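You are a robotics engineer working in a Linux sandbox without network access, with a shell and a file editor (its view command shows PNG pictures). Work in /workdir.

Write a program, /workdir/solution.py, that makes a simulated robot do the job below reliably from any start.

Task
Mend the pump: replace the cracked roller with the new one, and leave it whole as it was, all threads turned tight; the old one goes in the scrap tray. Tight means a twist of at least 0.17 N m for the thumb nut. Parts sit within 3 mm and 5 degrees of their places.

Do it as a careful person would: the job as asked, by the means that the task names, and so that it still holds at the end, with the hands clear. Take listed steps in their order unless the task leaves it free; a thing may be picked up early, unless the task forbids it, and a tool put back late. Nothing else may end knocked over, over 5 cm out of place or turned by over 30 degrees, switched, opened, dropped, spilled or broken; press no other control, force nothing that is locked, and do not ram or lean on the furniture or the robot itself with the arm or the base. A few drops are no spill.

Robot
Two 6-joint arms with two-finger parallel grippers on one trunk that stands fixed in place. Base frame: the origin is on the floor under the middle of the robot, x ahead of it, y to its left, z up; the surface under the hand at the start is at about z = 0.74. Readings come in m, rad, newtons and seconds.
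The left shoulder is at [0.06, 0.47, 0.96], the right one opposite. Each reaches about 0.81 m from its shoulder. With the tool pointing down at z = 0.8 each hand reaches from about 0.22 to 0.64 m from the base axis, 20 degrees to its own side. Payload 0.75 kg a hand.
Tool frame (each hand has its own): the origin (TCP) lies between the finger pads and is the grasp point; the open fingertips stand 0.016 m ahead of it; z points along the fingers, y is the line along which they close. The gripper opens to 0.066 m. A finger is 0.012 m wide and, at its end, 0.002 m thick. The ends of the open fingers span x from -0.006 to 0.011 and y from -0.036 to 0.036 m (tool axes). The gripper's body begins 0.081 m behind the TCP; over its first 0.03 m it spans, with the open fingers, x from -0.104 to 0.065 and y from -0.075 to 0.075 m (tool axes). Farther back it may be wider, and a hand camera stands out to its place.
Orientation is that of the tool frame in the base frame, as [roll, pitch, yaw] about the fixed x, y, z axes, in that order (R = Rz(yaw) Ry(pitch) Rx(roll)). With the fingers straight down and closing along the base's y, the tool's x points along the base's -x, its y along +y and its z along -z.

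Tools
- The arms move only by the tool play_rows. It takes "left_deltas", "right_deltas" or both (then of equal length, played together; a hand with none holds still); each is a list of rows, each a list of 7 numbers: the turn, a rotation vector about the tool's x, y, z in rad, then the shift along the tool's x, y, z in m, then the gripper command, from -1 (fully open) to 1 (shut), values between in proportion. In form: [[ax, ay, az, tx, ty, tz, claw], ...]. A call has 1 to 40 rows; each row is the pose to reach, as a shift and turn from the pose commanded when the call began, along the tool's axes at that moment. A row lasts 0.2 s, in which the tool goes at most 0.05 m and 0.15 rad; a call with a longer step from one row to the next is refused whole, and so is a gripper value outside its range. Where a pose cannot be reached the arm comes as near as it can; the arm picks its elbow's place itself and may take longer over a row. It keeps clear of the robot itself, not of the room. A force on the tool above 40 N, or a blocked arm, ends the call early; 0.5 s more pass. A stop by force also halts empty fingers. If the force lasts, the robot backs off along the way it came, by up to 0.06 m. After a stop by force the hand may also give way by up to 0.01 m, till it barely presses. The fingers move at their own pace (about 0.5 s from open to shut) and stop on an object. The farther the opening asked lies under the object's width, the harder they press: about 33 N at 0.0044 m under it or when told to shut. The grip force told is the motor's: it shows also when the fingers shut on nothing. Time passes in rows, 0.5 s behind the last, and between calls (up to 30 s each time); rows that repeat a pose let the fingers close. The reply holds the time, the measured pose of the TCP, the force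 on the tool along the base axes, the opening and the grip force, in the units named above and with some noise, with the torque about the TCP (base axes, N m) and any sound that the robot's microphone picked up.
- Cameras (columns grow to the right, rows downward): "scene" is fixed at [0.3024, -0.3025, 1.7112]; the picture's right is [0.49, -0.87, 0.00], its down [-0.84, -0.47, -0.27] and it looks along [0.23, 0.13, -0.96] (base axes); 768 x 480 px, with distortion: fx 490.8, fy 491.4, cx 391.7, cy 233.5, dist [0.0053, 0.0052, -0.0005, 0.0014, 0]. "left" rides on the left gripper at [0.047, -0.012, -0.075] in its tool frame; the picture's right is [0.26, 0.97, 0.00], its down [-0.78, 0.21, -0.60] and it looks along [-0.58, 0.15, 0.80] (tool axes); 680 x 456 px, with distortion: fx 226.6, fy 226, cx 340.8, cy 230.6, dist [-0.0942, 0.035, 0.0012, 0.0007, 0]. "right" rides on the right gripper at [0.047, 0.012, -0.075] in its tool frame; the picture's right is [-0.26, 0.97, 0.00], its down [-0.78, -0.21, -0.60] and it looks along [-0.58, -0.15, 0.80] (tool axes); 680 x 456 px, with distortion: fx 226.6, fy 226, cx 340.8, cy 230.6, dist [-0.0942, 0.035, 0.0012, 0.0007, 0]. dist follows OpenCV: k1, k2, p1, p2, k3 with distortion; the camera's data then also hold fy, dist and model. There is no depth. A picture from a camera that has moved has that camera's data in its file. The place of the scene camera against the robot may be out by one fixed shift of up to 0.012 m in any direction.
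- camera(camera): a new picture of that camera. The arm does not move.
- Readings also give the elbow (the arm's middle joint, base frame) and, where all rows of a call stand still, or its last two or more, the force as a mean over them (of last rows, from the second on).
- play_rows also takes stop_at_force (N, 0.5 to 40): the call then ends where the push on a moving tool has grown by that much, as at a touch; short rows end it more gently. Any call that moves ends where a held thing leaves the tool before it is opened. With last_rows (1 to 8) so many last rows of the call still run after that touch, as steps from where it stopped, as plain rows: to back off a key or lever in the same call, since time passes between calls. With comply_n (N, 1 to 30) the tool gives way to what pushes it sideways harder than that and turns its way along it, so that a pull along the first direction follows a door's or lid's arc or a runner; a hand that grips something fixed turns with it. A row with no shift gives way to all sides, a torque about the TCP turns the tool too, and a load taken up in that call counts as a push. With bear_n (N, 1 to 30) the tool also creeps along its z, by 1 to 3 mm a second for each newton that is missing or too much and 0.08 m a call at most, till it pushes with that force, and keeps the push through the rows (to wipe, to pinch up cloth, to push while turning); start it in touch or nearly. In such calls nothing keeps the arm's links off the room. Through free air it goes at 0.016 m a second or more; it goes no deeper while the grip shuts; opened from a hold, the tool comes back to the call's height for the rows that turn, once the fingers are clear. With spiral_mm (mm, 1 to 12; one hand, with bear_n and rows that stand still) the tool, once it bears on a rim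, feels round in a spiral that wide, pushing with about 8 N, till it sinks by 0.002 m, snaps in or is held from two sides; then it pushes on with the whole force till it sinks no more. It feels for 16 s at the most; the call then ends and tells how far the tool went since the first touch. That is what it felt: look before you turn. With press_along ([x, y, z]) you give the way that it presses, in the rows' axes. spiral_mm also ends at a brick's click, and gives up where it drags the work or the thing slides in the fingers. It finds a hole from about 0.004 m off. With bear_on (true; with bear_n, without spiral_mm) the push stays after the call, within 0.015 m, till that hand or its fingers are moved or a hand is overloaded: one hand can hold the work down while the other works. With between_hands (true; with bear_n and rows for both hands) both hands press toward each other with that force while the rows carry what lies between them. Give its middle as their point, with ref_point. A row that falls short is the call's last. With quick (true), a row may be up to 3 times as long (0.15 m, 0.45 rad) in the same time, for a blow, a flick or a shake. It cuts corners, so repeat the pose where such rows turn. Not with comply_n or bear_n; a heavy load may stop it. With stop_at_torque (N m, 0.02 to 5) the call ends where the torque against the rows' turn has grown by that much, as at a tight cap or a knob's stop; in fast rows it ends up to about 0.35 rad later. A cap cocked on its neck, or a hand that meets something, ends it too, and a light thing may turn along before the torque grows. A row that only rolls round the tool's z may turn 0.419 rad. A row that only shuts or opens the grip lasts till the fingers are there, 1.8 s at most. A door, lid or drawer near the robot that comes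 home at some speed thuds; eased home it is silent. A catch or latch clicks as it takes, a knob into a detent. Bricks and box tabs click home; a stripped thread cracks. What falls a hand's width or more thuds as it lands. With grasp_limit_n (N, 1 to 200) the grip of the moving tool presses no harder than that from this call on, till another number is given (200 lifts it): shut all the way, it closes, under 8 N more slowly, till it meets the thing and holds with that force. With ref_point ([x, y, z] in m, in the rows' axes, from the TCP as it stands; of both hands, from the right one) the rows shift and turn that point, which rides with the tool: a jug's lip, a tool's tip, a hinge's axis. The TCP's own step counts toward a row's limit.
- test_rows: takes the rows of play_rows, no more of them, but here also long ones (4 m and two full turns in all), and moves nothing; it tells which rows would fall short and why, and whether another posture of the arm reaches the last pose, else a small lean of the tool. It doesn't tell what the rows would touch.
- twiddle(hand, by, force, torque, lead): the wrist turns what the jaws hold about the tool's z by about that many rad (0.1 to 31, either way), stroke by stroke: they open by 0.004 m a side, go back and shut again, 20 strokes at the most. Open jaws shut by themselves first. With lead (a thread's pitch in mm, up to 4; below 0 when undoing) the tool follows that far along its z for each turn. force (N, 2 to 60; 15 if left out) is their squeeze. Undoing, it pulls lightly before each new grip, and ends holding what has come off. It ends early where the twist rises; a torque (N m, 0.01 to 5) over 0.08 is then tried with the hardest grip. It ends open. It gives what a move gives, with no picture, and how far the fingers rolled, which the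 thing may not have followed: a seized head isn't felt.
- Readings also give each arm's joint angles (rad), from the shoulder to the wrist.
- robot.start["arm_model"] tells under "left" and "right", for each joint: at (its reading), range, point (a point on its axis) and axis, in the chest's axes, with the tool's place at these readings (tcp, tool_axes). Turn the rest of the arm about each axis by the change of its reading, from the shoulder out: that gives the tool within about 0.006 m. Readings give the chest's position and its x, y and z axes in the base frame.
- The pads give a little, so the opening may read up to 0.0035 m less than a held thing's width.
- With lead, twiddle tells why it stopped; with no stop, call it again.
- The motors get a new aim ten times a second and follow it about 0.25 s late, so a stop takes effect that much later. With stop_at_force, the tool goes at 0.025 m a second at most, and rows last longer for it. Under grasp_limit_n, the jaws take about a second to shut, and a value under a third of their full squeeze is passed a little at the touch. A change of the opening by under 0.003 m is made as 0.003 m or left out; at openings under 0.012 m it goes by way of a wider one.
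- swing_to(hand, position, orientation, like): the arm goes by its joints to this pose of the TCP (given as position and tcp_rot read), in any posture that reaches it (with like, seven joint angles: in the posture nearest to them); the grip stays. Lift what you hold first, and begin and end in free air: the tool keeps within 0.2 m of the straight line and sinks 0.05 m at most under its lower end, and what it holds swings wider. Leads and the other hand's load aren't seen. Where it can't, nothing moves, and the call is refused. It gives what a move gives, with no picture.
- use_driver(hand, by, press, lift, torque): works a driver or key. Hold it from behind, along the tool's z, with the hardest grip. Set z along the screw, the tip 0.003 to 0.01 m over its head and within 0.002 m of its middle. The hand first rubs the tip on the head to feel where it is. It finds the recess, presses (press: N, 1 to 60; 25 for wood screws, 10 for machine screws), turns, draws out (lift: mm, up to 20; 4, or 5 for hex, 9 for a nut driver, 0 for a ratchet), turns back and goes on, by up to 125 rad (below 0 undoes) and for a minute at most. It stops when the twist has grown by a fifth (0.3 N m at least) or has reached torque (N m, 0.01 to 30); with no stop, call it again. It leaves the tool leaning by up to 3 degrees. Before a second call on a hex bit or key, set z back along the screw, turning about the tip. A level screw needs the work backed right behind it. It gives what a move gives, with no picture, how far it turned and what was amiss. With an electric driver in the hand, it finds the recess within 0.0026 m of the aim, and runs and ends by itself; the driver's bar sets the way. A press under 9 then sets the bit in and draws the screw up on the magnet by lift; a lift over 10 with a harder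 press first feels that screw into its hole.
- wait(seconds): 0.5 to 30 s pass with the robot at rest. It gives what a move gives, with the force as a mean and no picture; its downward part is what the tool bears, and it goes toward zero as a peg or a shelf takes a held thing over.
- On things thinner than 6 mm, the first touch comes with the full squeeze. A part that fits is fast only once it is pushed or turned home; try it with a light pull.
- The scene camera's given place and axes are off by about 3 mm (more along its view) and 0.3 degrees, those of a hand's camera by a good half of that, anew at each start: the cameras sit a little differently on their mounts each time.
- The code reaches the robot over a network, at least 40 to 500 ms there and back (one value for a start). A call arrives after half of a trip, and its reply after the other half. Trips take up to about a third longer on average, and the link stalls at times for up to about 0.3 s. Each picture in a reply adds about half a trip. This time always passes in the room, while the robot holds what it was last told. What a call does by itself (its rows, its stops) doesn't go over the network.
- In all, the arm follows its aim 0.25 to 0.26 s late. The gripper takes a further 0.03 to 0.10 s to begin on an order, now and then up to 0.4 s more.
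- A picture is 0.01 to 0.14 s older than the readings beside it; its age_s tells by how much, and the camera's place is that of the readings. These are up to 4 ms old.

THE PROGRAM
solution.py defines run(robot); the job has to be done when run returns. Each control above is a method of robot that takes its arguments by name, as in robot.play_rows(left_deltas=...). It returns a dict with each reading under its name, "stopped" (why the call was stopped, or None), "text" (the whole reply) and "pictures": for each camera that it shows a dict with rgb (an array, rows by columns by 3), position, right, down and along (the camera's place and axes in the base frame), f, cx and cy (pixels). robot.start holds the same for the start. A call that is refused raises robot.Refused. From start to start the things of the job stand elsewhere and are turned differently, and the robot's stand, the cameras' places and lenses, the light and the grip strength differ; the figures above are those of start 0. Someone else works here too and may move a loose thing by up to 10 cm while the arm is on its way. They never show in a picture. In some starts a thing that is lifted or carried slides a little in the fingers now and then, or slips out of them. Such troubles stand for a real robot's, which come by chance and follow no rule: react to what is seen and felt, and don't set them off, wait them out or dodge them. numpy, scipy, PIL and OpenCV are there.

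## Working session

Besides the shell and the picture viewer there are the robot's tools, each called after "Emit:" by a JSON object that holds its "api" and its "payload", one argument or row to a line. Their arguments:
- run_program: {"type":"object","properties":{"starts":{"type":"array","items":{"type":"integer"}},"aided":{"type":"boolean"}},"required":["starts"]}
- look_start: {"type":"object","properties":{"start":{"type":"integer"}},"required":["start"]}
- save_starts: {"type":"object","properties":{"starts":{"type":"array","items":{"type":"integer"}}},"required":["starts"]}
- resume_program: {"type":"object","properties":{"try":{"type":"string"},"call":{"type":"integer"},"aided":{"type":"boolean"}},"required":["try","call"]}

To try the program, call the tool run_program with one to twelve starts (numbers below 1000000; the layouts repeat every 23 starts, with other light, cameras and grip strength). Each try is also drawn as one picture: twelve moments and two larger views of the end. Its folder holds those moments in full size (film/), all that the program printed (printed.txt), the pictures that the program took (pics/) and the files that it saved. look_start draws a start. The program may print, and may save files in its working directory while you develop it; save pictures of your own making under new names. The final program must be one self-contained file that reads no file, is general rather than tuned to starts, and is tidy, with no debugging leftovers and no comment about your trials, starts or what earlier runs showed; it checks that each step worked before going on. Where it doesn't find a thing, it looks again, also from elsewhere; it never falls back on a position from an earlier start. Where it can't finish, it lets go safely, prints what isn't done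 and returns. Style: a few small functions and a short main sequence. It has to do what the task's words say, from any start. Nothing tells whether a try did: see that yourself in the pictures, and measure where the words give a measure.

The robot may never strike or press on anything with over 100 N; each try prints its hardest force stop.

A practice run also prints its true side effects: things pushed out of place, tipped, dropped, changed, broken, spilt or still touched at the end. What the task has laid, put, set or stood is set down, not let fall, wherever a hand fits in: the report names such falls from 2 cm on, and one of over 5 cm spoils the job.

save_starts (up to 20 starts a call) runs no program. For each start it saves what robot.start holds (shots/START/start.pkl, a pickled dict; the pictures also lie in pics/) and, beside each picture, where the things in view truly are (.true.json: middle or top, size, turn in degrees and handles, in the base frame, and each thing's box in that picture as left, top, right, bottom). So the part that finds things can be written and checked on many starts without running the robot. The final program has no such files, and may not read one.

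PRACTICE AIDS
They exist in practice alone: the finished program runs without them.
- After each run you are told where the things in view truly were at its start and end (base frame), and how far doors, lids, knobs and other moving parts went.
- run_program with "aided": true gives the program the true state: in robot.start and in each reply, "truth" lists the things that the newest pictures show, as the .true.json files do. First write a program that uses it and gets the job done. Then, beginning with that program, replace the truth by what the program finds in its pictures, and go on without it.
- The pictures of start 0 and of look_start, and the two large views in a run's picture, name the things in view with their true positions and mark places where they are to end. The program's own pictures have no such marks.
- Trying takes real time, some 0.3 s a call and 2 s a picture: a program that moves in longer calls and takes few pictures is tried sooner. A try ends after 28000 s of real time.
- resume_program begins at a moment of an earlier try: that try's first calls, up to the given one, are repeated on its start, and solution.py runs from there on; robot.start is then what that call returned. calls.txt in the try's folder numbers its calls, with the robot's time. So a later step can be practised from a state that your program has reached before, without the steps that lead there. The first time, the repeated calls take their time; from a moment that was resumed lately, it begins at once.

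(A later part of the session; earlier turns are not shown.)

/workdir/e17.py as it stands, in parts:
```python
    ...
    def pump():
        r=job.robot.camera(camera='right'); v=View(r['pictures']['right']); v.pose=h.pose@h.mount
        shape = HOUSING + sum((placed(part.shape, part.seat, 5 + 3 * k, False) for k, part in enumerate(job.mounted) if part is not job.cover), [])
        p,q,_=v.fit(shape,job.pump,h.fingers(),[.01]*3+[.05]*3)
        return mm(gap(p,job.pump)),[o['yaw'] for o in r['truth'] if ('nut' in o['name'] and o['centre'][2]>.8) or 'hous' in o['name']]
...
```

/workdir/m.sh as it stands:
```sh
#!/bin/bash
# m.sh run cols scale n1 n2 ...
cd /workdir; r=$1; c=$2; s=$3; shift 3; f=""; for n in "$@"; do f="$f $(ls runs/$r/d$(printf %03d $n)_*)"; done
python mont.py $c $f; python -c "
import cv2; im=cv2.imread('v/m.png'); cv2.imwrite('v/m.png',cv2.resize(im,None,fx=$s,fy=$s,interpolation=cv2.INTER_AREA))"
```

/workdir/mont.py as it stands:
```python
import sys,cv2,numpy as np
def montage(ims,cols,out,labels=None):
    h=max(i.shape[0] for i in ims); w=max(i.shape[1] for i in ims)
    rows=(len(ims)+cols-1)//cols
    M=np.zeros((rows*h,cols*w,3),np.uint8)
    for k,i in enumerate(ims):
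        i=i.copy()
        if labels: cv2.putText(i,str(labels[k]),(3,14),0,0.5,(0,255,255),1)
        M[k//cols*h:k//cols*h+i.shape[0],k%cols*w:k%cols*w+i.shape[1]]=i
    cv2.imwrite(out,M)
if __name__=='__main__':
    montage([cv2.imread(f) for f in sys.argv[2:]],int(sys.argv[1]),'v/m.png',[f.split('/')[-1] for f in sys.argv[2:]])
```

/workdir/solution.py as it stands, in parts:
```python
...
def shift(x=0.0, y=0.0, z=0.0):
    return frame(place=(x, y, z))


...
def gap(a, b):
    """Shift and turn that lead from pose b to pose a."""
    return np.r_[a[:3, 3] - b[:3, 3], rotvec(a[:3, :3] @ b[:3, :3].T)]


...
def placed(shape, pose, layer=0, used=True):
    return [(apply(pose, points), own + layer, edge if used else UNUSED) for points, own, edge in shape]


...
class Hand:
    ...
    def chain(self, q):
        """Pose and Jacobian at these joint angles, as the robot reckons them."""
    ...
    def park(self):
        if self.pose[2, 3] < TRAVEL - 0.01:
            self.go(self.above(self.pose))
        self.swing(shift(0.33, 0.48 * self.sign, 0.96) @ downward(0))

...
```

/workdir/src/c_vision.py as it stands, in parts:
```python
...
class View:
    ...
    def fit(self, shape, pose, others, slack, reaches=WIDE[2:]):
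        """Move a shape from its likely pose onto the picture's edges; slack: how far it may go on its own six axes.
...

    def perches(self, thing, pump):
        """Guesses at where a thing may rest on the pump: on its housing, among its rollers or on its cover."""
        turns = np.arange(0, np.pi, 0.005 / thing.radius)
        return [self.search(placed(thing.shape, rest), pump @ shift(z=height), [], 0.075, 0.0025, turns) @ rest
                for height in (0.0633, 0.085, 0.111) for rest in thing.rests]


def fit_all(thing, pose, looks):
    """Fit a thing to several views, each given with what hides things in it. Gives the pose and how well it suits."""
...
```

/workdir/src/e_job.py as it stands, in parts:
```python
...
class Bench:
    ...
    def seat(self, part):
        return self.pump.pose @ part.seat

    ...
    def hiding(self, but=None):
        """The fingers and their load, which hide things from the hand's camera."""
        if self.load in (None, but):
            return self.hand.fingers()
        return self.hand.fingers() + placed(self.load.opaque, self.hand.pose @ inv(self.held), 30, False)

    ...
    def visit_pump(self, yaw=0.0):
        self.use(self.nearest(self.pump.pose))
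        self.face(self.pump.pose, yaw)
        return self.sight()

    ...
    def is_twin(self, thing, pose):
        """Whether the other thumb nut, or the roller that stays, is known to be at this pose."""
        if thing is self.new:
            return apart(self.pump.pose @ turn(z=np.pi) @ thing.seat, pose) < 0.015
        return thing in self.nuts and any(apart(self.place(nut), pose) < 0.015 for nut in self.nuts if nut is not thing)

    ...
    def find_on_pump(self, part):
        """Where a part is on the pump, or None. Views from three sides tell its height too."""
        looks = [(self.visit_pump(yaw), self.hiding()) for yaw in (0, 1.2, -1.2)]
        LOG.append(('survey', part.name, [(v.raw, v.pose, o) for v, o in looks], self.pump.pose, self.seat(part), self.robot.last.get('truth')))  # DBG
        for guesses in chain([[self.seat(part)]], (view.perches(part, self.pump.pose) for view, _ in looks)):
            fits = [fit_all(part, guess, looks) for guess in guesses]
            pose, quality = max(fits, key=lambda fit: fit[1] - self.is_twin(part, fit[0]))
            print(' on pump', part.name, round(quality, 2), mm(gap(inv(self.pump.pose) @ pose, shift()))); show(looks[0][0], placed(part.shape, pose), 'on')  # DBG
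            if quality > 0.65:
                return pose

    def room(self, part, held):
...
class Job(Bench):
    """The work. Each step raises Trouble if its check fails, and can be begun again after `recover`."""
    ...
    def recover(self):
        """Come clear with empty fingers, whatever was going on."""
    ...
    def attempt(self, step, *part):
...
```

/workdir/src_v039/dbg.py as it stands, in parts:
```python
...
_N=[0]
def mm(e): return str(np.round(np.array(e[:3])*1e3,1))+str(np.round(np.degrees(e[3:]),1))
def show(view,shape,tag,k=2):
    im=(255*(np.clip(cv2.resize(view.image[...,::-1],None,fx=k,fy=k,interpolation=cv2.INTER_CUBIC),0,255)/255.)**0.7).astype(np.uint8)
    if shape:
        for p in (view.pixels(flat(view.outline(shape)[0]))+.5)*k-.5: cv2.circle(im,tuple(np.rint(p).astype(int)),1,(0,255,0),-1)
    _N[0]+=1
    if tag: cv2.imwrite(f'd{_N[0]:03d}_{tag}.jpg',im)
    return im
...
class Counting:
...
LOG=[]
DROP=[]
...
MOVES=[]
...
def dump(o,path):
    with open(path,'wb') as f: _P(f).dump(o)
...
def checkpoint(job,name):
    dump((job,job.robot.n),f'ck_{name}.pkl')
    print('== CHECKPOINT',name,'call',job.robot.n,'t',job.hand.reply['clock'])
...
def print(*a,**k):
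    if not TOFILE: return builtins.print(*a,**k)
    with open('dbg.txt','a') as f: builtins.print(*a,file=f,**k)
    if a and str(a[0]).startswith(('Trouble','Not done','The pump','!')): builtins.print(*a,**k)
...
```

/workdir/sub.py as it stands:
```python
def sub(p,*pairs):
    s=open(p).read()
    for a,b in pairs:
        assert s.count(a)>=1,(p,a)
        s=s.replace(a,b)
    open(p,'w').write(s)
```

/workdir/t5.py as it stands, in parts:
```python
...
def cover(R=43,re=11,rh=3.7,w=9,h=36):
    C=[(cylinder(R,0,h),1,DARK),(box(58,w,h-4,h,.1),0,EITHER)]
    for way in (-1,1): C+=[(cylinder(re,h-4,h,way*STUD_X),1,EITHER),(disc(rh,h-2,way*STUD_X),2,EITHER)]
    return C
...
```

```bash
cd /workdir && python - <<'E'
from sub import sub
sub('src/e_job.py',('''        looks = [(self.visit_pump(yaw), self.hiding()) for yaw in (0, 1.2, -1.2)]
        LOG.append(('survey', part.name, [(v.raw, v.pose, o) for v, o in looks], self.pump.pose, self.seat(part), self.robot.last.get('truth')))  # DBG
        for guesses in chain([[self.seat(part)]], (view.perches(part, self.pump.pose) for view, _ in looks)):
            fits = [fit_all(part, guess, looks) for guess in guesses]
            pose, quality = max(fits, key=lambda fit: fit[1] - self.is_twin(part, fit[0]))
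            print(' on pump', part.name, round(quality, 2), mm(gap(inv(self.pump.pose) @ pose, shift()))); show(looks[0][0], placed(part.shape, pose), 'on')  # DBG
            if quality > 0.65:
                return pose
''','''        looks = []
        for yaw in (0, 1.2, -1.2):
            view, to_pump = self.visit_pump(yaw), inv(self.pump.pose)
            view.pose = to_pump @ view.pose
            looks.append((view, placed(self.hiding(), to_pump)))
            LOG.append(('survey ' + part.name, _N[0], view.raw, view.pose, part.seat, None, looks[-1][1], self.robot.last.get('truth'), self.pump.pose))  # DBG
        for guesses in chain([[part.seat]], (view.perches(part) for view, _ in looks)):
            fits = [fit_all(part, guess, looks) for guess in guesses]
            pose, quality = max(fits, key=lambda fit: fit[1] - self.is_twin(part, self.pump.pose @ fit[0]))
            print(' on pump', part.name, round(quality, 2), mm(gap(pose, shift()))); [show(v, placed(part.shape, pose) + o, 'on') for v, o in looks]  # DBG
            if quality > 0.65:
                return self.pump.pose @ pose
'''))
sub('src/c_vision.py',('''    def perches(self, thing, pump):
        """Guesses at where a thing may rest on the pump: on its housing, among its rollers or on its cover."""''','''    def perches(self, thing):
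        """Where a thing may rest on the pump, which stands at the origin: on its housing, its rollers or its cover."""'''),("pump @ shift(z=height)","shift(z=height)"))
E
cat > e23.py <<'E'
def run(robot):
    rng=np.random.default_rng(int(robot.start['pictures']['scene']['rgb'].sum()))
    robot = Counting(robot)
    job = Job(robot)
    steps = list(job.steps())
    while steps:
        step=steps[0]; DROP.clear()
        if len(step)>2 and rng.random()<.6:
            off=step[1].__name__ in('take_off','scrap')
            DROP[:]=job,step[2],(rng.uniform(.03,.085) if off else rng.uniform(0,.08)) if step[2] is job.cover else rng.uniform(.05,.12) if off else rng.uniform(0.1,.55)
        if not job.attempt(*step[1:]): break
        steps.pop(0)
        checkpoint(job, str(14 - len(steps)))
    with suppress(Trouble, robot.Refused):
        if steps:
            job.recover()
        job.hand.park()
    print("Not done: " + steps[0][0] + str(len(steps)) if steps else "The pump is mended.")
    dump(LOG, 'log.pkl'); dump(MOVES, 'moves.pkl')
E
./b.sh e23.py; python -m pyflakes solution.py 2>/dev/null | head; sed -i 's/if a and str(a\[0\]).startswith((.Trouble.,.Not done.,.The pump.,.!.)): builtins.print(\*a,\*\*k)/if a and str(a[0]).startswith(("Not done","The pump")): builtins.print(a[0][:60])/' src/dbg.py; tail -3 src/dbg.py; ./b.sh e23.py
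```

```text
    with open('dbg.txt','a') as f: builtins.print(*a,file=f,**k)
    if a and str(a[0]).startswith(("Not done","The pump")): builtins.print(a[0][:60])
TOFILE=[]
```

Emit:
{"api": "run_program", "payload": {
  "starts": [320,321,322,323,324,325,326,327],
  "aided": true
}}

```text
start 320: the program ran to its end; ended at 911 s after 352 calls; force stops 0; side effects: none; picture: runs/040_start320/film.png
truly, at the start (base frame, m): dosing pump housing middle [0.475, -0.077, 0.801], turned -168.0 degrees; pump roller middle [0.494, -0.079, 0.82], turned -168.0 degrees; new roller middle [0.523, 0.142, 0.754], turned -27.0 degrees; roller bridge middle [0.477, -0.083, 0.84], turned -168.0 degrees; pump cover middle [0.477, -0.083, 0.841], turned -168.0 degrees; thumb nut middle [0.536, -0.071, 0.86], turned -168.0 degrees; thumb nut middle [0.417, -0.095, 0.86], turned -168.0 degrees; cracked roller middle [0.46, -0.086, 0.82], turned -168.0 degrees; scrap tray top [0.622, -0.288, 0.744], turned -105.0 degrees; doser spares board middle [0.55, 0.23, 0.75], turned -80.0 degrees
truly, at the end (base frame, m): dosing pump housing middle [0.476, -0.079, 0.801], turned -169.0 degrees; pump roller middle [0.494, -0.081, 0.82], turned -169.0 degrees; new roller middle [0.3, 0.002, 0.754], turned -54.0 degrees; roller bridge middle [0.477, -0.084, 0.84], turned -169.0 degrees; pump cover middle [0.477, -0.085, 0.841], turned -170.0 degrees; thumb nut middle [0.356, -0.272, 0.749], turned -161.0 degrees; thumb nut middle [0.417, -0.096, 0.866], turned -138.0 degrees; cracked roller middle [0.461, -0.087, 0.82], turned -169.0 degrees; scrap tray top [0.622, -0.288, 0.744], turned -105.0 degrees; doser spares board middle [0.55, 0.23, 0.75],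 turned -80.0 degrees; scrap tray middle [0.622, -0.288, 0.752], turned -105.0 degrees
  return _nanquantile_unchecked(
  return _methods._mean(a, axis=axis, dtype=dtype,
  ret = um.true_divide(
Not done: take off the thumb nut11

start 321: the program ran to its end; ended at 1474 s after 624 calls; force stops 0; side effects: none; picture: runs/040_start321/film.png
truly, at the start (base frame, m): dosing pump housing middle [0.516, -0.102, 0.801], turned -110.0 degrees; pump roller middle [0.528, -0.088, 0.82], turned -110.0 degrees; new roller middle [0.542, 0.209, 0.754], turned 169.0 degrees; roller bridge middle [0.522, -0.104, 0.84], turned -110.0 degrees; pump cover middle [0.522, -0.104, 0.841], turned -110.0 degrees; thumb nut middle [0.543, -0.047, 0.86], turned -110.0 degrees; thumb nut middle [0.501, -0.161, 0.86], turned -110.0 degrees; cracked roller middle [0.516, -0.12, 0.82], turned -110.0 degrees; scrap tray top [0.582, -0.333, 0.744], turned -66.0 degrees; doser spares board middle [0.512, 0.132, 0.75], turned -87.0 degrees; scrap tray middle [0.582, -0.333, 0.752], turned -66.0 degrees
truly, at the end (base frame, m): 
  return _nanquantile_unchecked(
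  return _methods._mean(a, axis=axis, dtype=dtype,
  ret = um.true_divide(
Not done: mount the bridge5

start 322: the program ran to its end; ended at 1623 s after 649 calls; force stops 1, the hardest at 40 N; side effects: none; picture: runs/040_start322/film.png
truly, at the start (base frame, m): dosing pump housing middle [0.529, -0.137, 0.801], turned -117.0 degrees; pump roller middle [0.542, -0.125, 0.82], turned -117.0 degrees; new roller middle [0.587, 0.147, 0.762], turned 110.0 degrees; roller bridge middle [0.534, -0.14, 0.84], turned -117.0 degrees; pump cover middle [0.534, -0.14, 0.841], turned -117.0 degrees; thumb nut middle [0.562, -0.086, 0.86], turned -117.0 degrees; thumb nut middle [0.506, -0.194, 0.86], turned -117.0 degrees; cracked roller middle [0.526, -0.155, 0.82], turned -117.0 degrees; scrap tray top [0.516, -0.374, 0.744], turned -91.0 degrees; doser spares board middle [0.546, 0.141, 0.75], turned -78.0 degrees
truly, at the end (base frame, m): dosing pump housing middle [0.527, -0.136, 0.801], turned -115.0 degrees; pump roller middle [0.539, -0.123, 0.82], turned -115.0 degrees; new roller middle [0.525, -0.154, 0.82], turned 76.0 degrees; roller bridge middle [0.532, -0.138, 0.84], turned -115.0 degrees; pump cover middle [0.533, -0.138, 0.841], turned -115.0 degrees; thumb nut middle [0.558, -0.083, 0.86], turned -107.0 degrees; thumb nut middle [0.457, -0.185, 0.812], turned -112.0 degrees; cracked roller middle [0.515, -0.372, 0.758], turned -159.0 degrees; scrap tray top [0.516, -0.374, 0.744], turned -91.0 degrees; scrap tray middle [0.516, -0.374, 0.752], turned -91.0 degrees
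  return _nanquantile_unchecked(
  return _methods._mean(a, axis=axis, dtype=dtype,
  ret = um.true_divide(
Not done: screw a thumb nut on tight2

start 323: the program ran to its end; ended at 1014 s after 393 calls; force stops 0; side effects: none; picture: runs/040_start323/film.png
truly, at the start (base frame, m): dosing pump housing middle [0.429, 0.052, 0.801], turned -135.0 degrees; pump roller middle [0.445, 0.06, 0.82], turned -135.0 degrees; new roller middle [0.603, 0.219, 0.751], turned 87.0 degrees; roller bridge middle [0.433, 0.048, 0.84], turned -135.0 degrees; pump cover middle [0.433, 0.048, 0.841], turned -135.0 degrees; thumb nut middle [0.476, 0.091, 0.86], turned -135.0 degrees; thumb nut middle [0.39, 0.005, 0.86], turned -135.0 degrees; cracked roller middle [0.421, 0.036, 0.82], turned -135.0 degrees; scrap tray top [0.525, -0.238, 0.744], turned -85.0 degrees; doser spares board middle [0.531, 0.244, 0.75], turned -90.0 degrees; scrap tray middle [0.525, -0.238, 0.752], turned -85.0 degrees
truly, at the end (base frame, m): dosing pump housing middle [0.428, 0.053, 0.801], turned -134.0 degrees; pump roller middle [0.445, 0.061, 0.82], turned -134.0 degrees; roller bridge middle [0.433, 0.048, 0.84], turned -134.0 degrees; pump cover middle [0.432, 0.049, 0.841], turned -134.0 degrees; thumb nut middle [0.364, 0.052, 0.816], turned -153.0 degrees; cracked roller middle [0.421, 0.036, 0.82], turned -134.0 degrees; scrap tray top [0.525, -0.238, 0.744], turned -85.0 degrees; scrap tray middle [0.525, -0.238, 0.752], turned -85.0 degrees; doser spares board middle [0.531, 0.244, 0.75], turned -90.0 degrees
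  return _nanquantile_unchecked(
  return _methods._mean(a, axis=axis, dtype=dtype,
  ret = um.true_divide(
Not done: take off the thumb nut11

start 324: the program ran to its end; ended at 1736 s after 667 calls; force stops 0; side effects: none; picture: runs/040_start324/film.png
truly, at the start (base frame, m): dosing pump housing middle [0.507, -0.104, 0.801], turned -118.0 degrees; pump roller middle [0.521, -0.091, 0.82], turned -118.0 degrees; new roller middle [0.471, 0.215, 0.751], turned -119.0 degrees; roller bridge middle [0.513, -0.107, 0.84], turned -118.0 degrees; pump cover middle [0.513, -0.107, 0.841], turned -118.0 degrees; thumb nut middle [0.541, -0.053, 0.86], turned -118.0 degrees; thumb nut middle [0.484, -0.16, 0.86], turned -118.0 degrees; cracked roller middle [0.505, -0.122, 0.82], turned -118.0 degrees; scrap tray top [0.51, -0.39, 0.744], turned -107.0 degrees; doser spares board middle [0.536, 0.158, 0.75], turned -95.0 degrees; scrap tray middle [0.51, -0.39, 0.752], turned -107.0 degrees
truly, at the end (base frame, m): dosing pump housing middle [0.503, -0.104, 0.801], turned -115.0 degrees; pump roller middle [0.516, -0.091, 0.82], turned -180.0 degrees; new roller middle [0.344, 0.001, 0.754], turned -113.0 degrees; roller bridge middle [0.509, -0.107, 0.84], turned -115.0 degrees; pump cover middle [0.302, -0.189, 0.766], turned -130.0 degrees; thumb nut middle [0.484, -0.045, 0.816], turned 8.0 degrees; thumb nut middle [0.39, -0.234, 0.749], turned -124.0 degrees; cracked roller middle [0.502, -0.122, 0.82], turned -119.0 degrees; scrap tray top [0.51, -0.39, 0.744], turned -107.0 degrees; scrap tray middle [0.51, -0.39, 0.752], turned -107.0 degrees; doser spares board middle [0.536, 0.158, 0.75], turned -95.0 degrees
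  return _nanquantile_unchecked(
  return _methods._mean(a, axis=axis, dtype=dtype,
  ret = um.true_divide(
Not done: put it in the scrap tray7

start 325: the program ran to its end; ended at 458 s after 150 calls; force stops 0; side effects: none; picture: runs/040_start325/film.png
truly, at the start (base frame, m): dosing pump housing middle [0.482, 0.067, 0.801], turned -73.0 degrees; pump roller middle [0.482, 0.085, 0.82], turned -73.0 degrees; new roller middle [0.615, 0.249, 0.754], turned -167.0 degrees; roller bridge middle [0.487, 0.069, 0.84], turned -73.0 degrees; pump cover middle [0.487, 0.069, 0.841], turned -73.0 degrees; thumb nut middle [0.469, 0.127, 0.86], turned -73.0 degrees; thumb nut middle [0.506, 0.011, 0.86], turned -73.0 degrees; cracked roller middle [0.493, 0.052, 0.82], turned -73.0 degrees; scrap tray top [0.55, -0.223, 0.744], turned -80.0 degrees; scrap tray middle [0.55, -0.223, 0.752], turned -80.0 degrees
truly, at the end (base frame, m): dosing pump housing middle [0.482, 0.067, 0.801], turned -73.0 degrees; pump roller middle [0.482, 0.085, 0.82], turned -73.0 degrees; new roller middle [0.615, 0.249, 0.754], turned -167.0 degrees; roller bridge middle [0.487, 0.069, 0.84], turned -73.0 degrees; pump cover middle [0.487, 0.069, 0.841], turned -73.0 degrees; thumb nut middle [0.469, 0.127, 0.86], turned -73.0 degrees; thumb nut middle [0.506, 0.011, 0.86], turned -73.0 degrees; cracked roller middle [0.493, 0.052, 0.82], turned -73.0 degrees; scrap tray top [0.55, -0.223, 0.744], turned -80.0 degrees; doser spares board middle [0.587, 0.339, 0.75], turned -97.0 degrees; scrap tray middle [0.55, -0.223, 0.752], turned -80.0 degrees
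Not done: lay the new roller ready13

start 326: the program ran to its end; ended at 521 s after 204 calls; force stops 0; side effects: none; picture: runs/040_start326/film.png
truly, at the start (base frame, m): dosing pump housing middle [0.455, -0.143, 0.801], turned -126.0 degrees; pump roller middle [0.47, -0.132, 0.82], turned -126.0 degrees; new roller middle [0.636, 0.119, 0.751], turned -94.0 degrees; roller bridge middle [0.46, -0.146, 0.84], turned -126.0 degrees; pump cover middle [0.46, -0.146, 0.841], turned -126.0 degrees; thumb nut middle [0.496, -0.097, 0.86], turned -126.0 degrees; thumb nut middle [0.425, -0.196, 0.86], turned -126.0 degrees; cracked roller middle [0.45, -0.16, 0.82], turned -126.0 degrees; scrap tray top [0.629, -0.381, 0.744], turned -110.0 degrees; doser spares board middle [0.568, 0.155, 0.75], turned -93.0 degrees; scrap tray middle [0.629, -0.381, 0.752], turned -110.0 degrees
truly, at the end (base frame, m): dosing pump housing middle [0.455, -0.143, 0.801], turned -126.0 degrees; pump roller middle [0.47, -0.132, 0.82], turned -126.0 degrees; new roller middle [0.301, -0.025, 0.751], turned -52.0 degrees; roller bridge middle [0.46, -0.146, 0.84], turned -126.0 degrees; pump cover middle [0.46, -0.146, 0.841], turned -126.0 degrees; thumb nut middle [0.496, -0.097, 0.86], turned -126.0 degrees; thumb nut middle [0.425, -0.196, 0.86], turned -126.0 degrees; cracked roller middle [0.45, -0.16, 0.82], turned -126.0 degrees; scrap tray top [0.629, -0.381, 0.744], turned -110.0 degrees; scrap tray middle [0.629, -0.381, 0.752], turned -110.0 degrees
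Not done: lay the new roller ready13

start 327: the program ran to its end; ended at 1059 s after 475 calls; force stops 0; side effects: none; picture: runs/040_start327/film.png
truly, at the start (base frame, m): dosing pump housing middle [0.456, -0.063, 0.801], turned -145.0 degrees; pump roller middle [0.474, -0.058, 0.82], turned -145.0 degrees; new roller middle [0.585, 0.178, 0.762], turned 48.0 degrees; roller bridge middle [0.46, -0.068, 0.84], turned -145.0 degrees; pump cover middle [0.46, -0.068, 0.841], turned -145.0 degrees; thumb nut middle [0.51, -0.033, 0.86], turned -145.0 degrees; thumb nut middle [0.41, -0.103, 0.86], turned -145.0 degrees; cracked roller middle [0.445, -0.078, 0.82], turned -145.0 degrees; scrap tray top [0.57, -0.377, 0.744], turned -107.0 degrees; doser spares board middle [0.552, 0.147, 0.75], turned -73.0 degrees; scrap tray middle [0.57, -0.377, 0.752], turned -107.0 degrees
truly, at the end (base frame, m): dosing pump housing middle [0.456, -0.063, 0.801], turned -145.0 degrees; pump roller middle [0.473, -0.059, 0.82], turned -145.0 degrees; new roller middle [0.287, 0.027, 0.754], turned 15.0 degrees; roller bridge middle [0.286, -0.187, 0.745], turned -128.0 degrees; pump cover middle [0.419, -0.492, 0.766], turned 177.0 degrees; thumb nut middle [0.356, -0.252, 0.749], turned -131.0 degrees; thumb nut middle [0.39, -0.329, 0.749], turned -167.0 degrees; cracked roller middle [0.445, -0.078, 0.82], turned -157.0 degrees; scrap tray top [0.57, -0.377, 0.744], turned -107.0 degrees; scrap tray middle [0.57, -0.377, 0.752], turned -107.0 degrees
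  return _nanquantile_unchecked(
  return _methods._mean(a, axis=axis, dtype=dtype,
  ret = um.true_divide(
Not done: put it in the scrap tray7
```

```bash
cd /workdir && python - <<'E'
from sub import sub
sub('src/e_job.py',('''        looks = []
        for yaw in (0, 1.2, -1.2):
            view, to_pump = self.visit_pump(yaw), inv(self.pump.pose)
            view.pose = to_pump @ view.pose
            looks.append((view, placed(self.hiding(), to_pump)))
''','''        looks, pump = [], self.pump.pose
        for yaw in (0, 1.2, -1.2):
            view, back = self.visit_pump(yaw), pump @ inv(self.pump.pose)
            view.pose = back @ view.pose
            looks.append((view, placed(self.hiding(), back)))
'''),("self.robot.last.get('truth'), self.pump.pose))  # DBG\n        for guesses in chain([[part.seat]], (view.perches(part) for","self.robot.last.get('truth'), pump))  # DBG\n        for guesses in chain([[pump @ part.seat]], (view.perches(part, pump) for"),
("self.is_twin(part, self.pump.pose @ fit[0])","self.is_twin(part, fit[0])"),
("mm(gap(pose, shift()))); [show","mm(gap(inv(pump) @ pose, shift()))); [show"),
("                return self.pump.pose @ pose\n","                return self.pump.pose @ inv(pump) @ pose\n"))
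sub('src/c_vision.py',('''    def perches(self, thing):
        """Where a thing may rest on the pump, which stands at the origin: on its housing, its rollers or its cover."""''','''    def perches(self, thing, pump):
        """Guesses at where a thing may rest on the pump: on its housing, among its rollers or on its cover."""'''),("shift(z=height), []","pump @ shift(z=height), []"))
E
grep -v "^   T " runs/040_start325/dbg.txt | cut -c1-200 | head -50; echo; grep -v "^   T " runs/040_start326/dbg.txt | cut -c1-200 | head -50
```

```text
left fingers [ 1.3  0.3 -1.5][ 0. -0. -0.] 0.96
right fingers [ 0.2 -1.5 -1.7][ 0.  0. -0.] 1.0
 find pump 4 0.56 [490.4  59.4 739.5][ -0.1   0.  106.9]
 find pump 3 0.57 [480.9  72.6 740. ][  0.1   0.2 107.8]
 find pump 4 0.54 [767.7 176.2 739.2][-0.   0.  86.3]
 find pump 0 0 0
 find pump 4 0.45 [469.1  83.6 738.3][ -0.1   0.  107. ]
 find pump 0 0 0
 find pump 4 0.5 [515.4 138.6 741. ][ -0.    0.  104.3]
 find pump 2 0.51 [482.4  69.8 745.6][ -0.1   0.2 110.6]
 find pump 4 0.94 [738.3 206.8 740.1][ 0.  -0.  85.2]
PUMP [738.3 206.8 740. ][ 0.   0.  85.2]
 find scrap tray 1 0.88 [ 554.2 -235.5  738.8][ -0.    0.  100.1]
 find spares board 1 0.49 [590.2 333.1 740.4][-0. -0. 83.]
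  sight [ -3.1 -27.    2. ][ 1.4 -0.2 -0. ] 0.2 == CHECKPOINT 1 call 30 t 86.2
  sight [ -4.5 -33.    3.9][ 2.8 -0.3  2. ] 0.2 Trouble: the pump is not where it was.
trouble t 96.5 p [636.1 244.7 926.9] op 0.066 F [ 2.5 -0.1 -0.6] M [ 0.13  0.2  -0.04] gf 0.2 []
  sight [ -4.6 -31.4   3.5][2.5 0.1 1.5] 0.2  find pump 4 0.56 [490.1  59.7 739.9][ -0.1   0.  106.9]
 find pump 3 0.59 [481.3  72.8 739.8][  0.    0.2 110.3]
 find pump 4 0.49 [767.8 175.6 739. ][-0.   0.  86.1]
 find pump 0 0 0
 find pump 4 0.49 [474.1  86.5 732.6][  0.1   0.  109.3]
 find pump 2 0.68 [480.2  71.9 739.9][  0.1   0.2 108.2]
 find pump 0 0 0
 find pump 1 0.47 [506.3  94.1 738.9][ -0.   -0.  109.1]
 find pump 3 0.62 [481.4  71.6 741.8][ -0.    0.3 110.4]
 find pump 4 0.94 [738.4 213.7 740.2][ 0.  -0.  85.3]
PUMP [738.4 213.7 740. ][ 0.   0.  85.3]
  sight [-0.9 -3.5  1.7][-2.2 -0.6 -5.7] 0.19 Trouble: the pump is not where it was.
trouble t 197.9 p [640.  253.2 924.3] op 0.066 F [-13.    3.3  -3.7] M [0.04 0.12 0.  ] gf 0.1 []
  sight [ -4.6 -10.8  -0.1][-1.6 -1.2 -2.3] 0.18  find pump 4 0.57 [490.8  58.8 738.9][ -0.1   0.  106.9]
 find pump 3 0.57 [480.6  72.8 739.3][  0.1   0.2 107.8]
 find pump 4 0.52 [768.5 175.8 739.1][-0.   0.  86.4]
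 find pump 0 0 0
 find pump 4 0.42 [ 561.5 -574.1  739.7][-0.  -0.   9.4]
 find pump 0 0 0
 find pump 4 0.5 [515.4 139.9 740.5][ -0.1   0.  105.2]
 find pump 2 0.52 [481.5  71.  744.6][  0.    0.1 110.7]
 find pump 4 0.91 [738.3 217.5 740.5][ 0. -0. 85.]
PUMP [738.3 217.5 740. ][ 0.  0. 85.]
  sight [-4.  -7.5  0.4][-0.6 -0.9 -2.8] 0.19 Trouble: the pump is not where it was.
trouble t 283.7 p [640.8 253.7 928.3] op 0.066 F [-15.4   4.7  -6.5] M [-0.05 -0.4   0.04] gf 0.0 []
  sight [ -3.8 -13.1   2.2][ 0.8 -0.3 -1.3] 0.19  find pump 4 0.56 [489.6  60.5 740.7][ -0.1   0.  107. ]
 find pump 3 0.6 [481.5  72.5 739.5][ -0.    0.2 110.3]
 find pump 4 0.52 [472.   85.7 734.1][ -0.1   0.  107. ]
 find pump 2 0.68 [480.4  72.  739.6][  0.1   0.1 108.2]
 find pump 4 0.43 [758.2 -44.3 738. ][  0.1   0.1 170.5]
 find pump 0 0 0
 find pump 4 0.4 [523.8 153.7 740.8][ 0.   0.  12.1]
 find pump 1 1.0 [537.5  77.2 740.2][ 0.  -0.  17.2]

left fingers [-0.5 -0.8  1.3][-0.  0.  0.] 0.93
right fingers [ 1.7  0.1 -1.1][ 0.  0. -0.] 1.0
 find pump 4 0.88 [ 470.7 -149.4  745. ][-0.   0.  54.7]
PUMP [ 470.7 -149.4  740. ][ 0.   0.  54.7]
 find scrap tray 1 0.85 [ 646.4 -390.1  740.9][-0.  -0.  70.2]
 find spares board 1 0.92 [578.4 153.5 742.5][  0.    0.  177.2]
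== CHECKPOINT 1 call 10 t 13.3
  sight [ 9.6 -4.2  2.4][-0.3  0.2  2.7] 0.96 chi 2
 find new roller 2 0.97 [633.  115.5 750.3][70.1 68.  68.1]
 find new roller 2 0.97 [633.4 117.2 750.6][70.7 67.  67. ]
  measure new roller [-1.5  2.5  2.5][-0.  -0.   0.1] 0.85
    miss [ -2.4   1.9 -22.5][ 0.  -0.2 -0.2]
    miss [ 1.4 -0.9  1. ][-1.  -1.1  0.2]
    miss [ 0.8 -0.1  0.6][-0.6 -1.  -0.2]
gripped t 43.2 p [645.8 118.8 753.6] op 0.0209 F [10.4 -7.   0.8] M [0.11 0.35 0.01] gf 33.0 []
  risen 0.0437 t 46.3 p [642.1 121.  797.3] op 0.0209 F [15.8 -9.7 -0.2] M [0.06 0.2  0.03] gf 33.4 []
  measure new roller [0.6 0.4 1.2][-0.  -0.2 -0.9] 0.65
  measure new roller [-0.3  0.2 -0.1][-0.  -0.1 -1. ] 0.64
down t 58.2 p [331.4  -3.  753.1] op 0.0209 F [-4.8 10.6  1.6] M [0.13 0.07 0.02] gf 33.1 []
[ 0.3 -2.1  3.8][-4.8 -2.  -1.9]
  measure new roller [-0.5  0.7 -0.5][-0.3 -0.   0.2] 0.78
  measure new roller [-0. -0. -0.][0. 0. 0.] 0.03
Trouble: the new roller is not where it should be.
trouble t 77.5 p [332.9  -6.  779.9] op 0.0349 F [ 2.7 -4.7 -3.4] M [ 0.07 -0.04  0.12] gf 0.0 []
  sight [10.3 -0.9  0.1][-0.  -1.4  2.3] 0.95 chi 2
  sight [-0.1 -0.1 -0.1][ 0.1 -0.1  0. ] 0.95 chi 0
 find new roller 1 0.81 [312.8  81.9 751.8][88.7 17.9 17.9]
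 find new roller 3 1.0 [314.   82.9 749.8][88.8 17.1 17.1]
  measure new roller [-1.1 -0.2  4. ][ 1.8  0.6 -0.1] 0.66
    miss [ -0.7  -0.2 -19.7][ 1.7  0.8 -0.3]
    miss [-1.2  0.5 -0.4][1.7 0.5 0.3]
    miss [0.4 0.  1.1][1.5 0.3 0.1]
gripped t 118.5 p [317.5  69.7 750.3] op 0.0205 F [-1.8 -4.3  0. ] M [ 0.28 -0.14 -0.06] gf 33.1 []
  risen 0.0510 t 121.6 p [318.3  70.9 801.3] op 0.0205 F [ 1.9  5.  -0.4] M [ 0.13  0.03 -0.04] gf 33.0 []
  measure new roller [-0.6  0.7 -1.8][-2.  -1.   0.1] 0.84
  measure new roller [ 0.1 -0.  -0. ][-0.2  0.2 -0.3] 0.87
down t 132.3 p [310.8 -28.6 750.9] op 0.0205 F [ -4.8 -11.3   2.1] M [-0.03 -0.04  0.06] gf 33.4 []
[1.6 1.6 1.8][ 0.5 -0.1 -0.5]
  measure new roller [ 3.5 -4.8 -1.9][-0.1 -0.7  0.4] 0.9
  measure new roller [-0.5  0.9  1.4][-0.3  0.4  0. ] 0.77
    miss [  0.8  -0.8 -23.9][ 0.8 -0.3  0.2]
    miss [-0.2 -0.2  0.1][-0.1  0.7  0. ]
gripped t 148.1 p [315.8 -30.8 750.8] op 0.0205 F [1.2 6.7 1.4] M [ 0.04  0.04 -0.08] gf 33.1 []
  risen 0.0533 t 151.1 p [316.3 -30.7 804.1] op 0.0205 F [ 1.1  5.6 -1.6] M [-0.03 -0.1  -0.14] gf 33.2 []
  measure new roller [-0.1  0.   0.5][ 0.1 -0.1  0.1] 0.79
Trouble: the place is out of reach.
trouble t 162.3 p [322.  -29.5 815.5] op 0.0205 F [1.1 1.6 4.4] M [-0.14 -0.11 -0.24] gf 32.8 ["right hand out of reach, approached as far as the arm can: row 4 (row 4: the arm would meet the robot's 
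  measure new roller [ 0.1 -0.3  0.1][ 0.1 -0.1 -0.5] 0.78
down t 183.9 p [311.2 -24.  750.8] op 0.0205 F [-0.3 -0.4  2.1] M [ 0.02 -0.14 -0.15] gf 33.0 []
[-0.   4.3  1.9][ 1.8 -0.5 -0.6]
```

```bash
cd /workdir && grep "^trouble" runs/040_start326/dbg.txt | cut -c1-600; ./m.sh 040_start325 3 0.45 3 4 5 7 9 11
```

```text
trouble t 77.5 p [332.9  -6.  779.9] op 0.0349 F [ 2.7 -4.7 -3.4] M [ 0.07 -0.04  0.12] gf 0.0 []
trouble t 162.3 p [322.  -29.5 815.5] op 0.0205 F [1.1 1.6 4.4] M [-0.14 -0.11 -0.24] gf 32.8 ["right hand out of reach, approached as far as the arm can: row 4 (row 4: the arm would meet the robot's body; short by 0.004 m and 0.0 rad)"]
trouble t 272.6 p [316.7 -23.7 817.6] op 0.0205 F [-0.1  1.7  5.2] M [-0.14 -0.12 -0.22] gf 32.9 ["right hand out of reach, approached as far as the arm can: row 5 (row 5: the arm would meet the robot's body; short by 0.005 m and 0.0 rad)"]
trouble t 382.1 p [315.6 -21.2 818. ] op 0.0209 F [0.7 3.1 5.6] M [-0.15 -0.1  -0.23] gf 33.1 ["right hand out of reach, approached as far as the arm can: row 4 (row 4: the arm would meet the robot's body; short by 0.005 m and 0.0 rad)"]
trouble t 488.4 p [318.1 -21.7 816.2] op 0.0205 F [-1.   2.5  3.9] M [-0.16 -0.1  -0.24] gf 32.8 ["right hand out of reach, approached as far as the arm can: row 4 (row 4: the arm would meet the robot's body; short by 0.005 m and 0.0 rad)"]
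```

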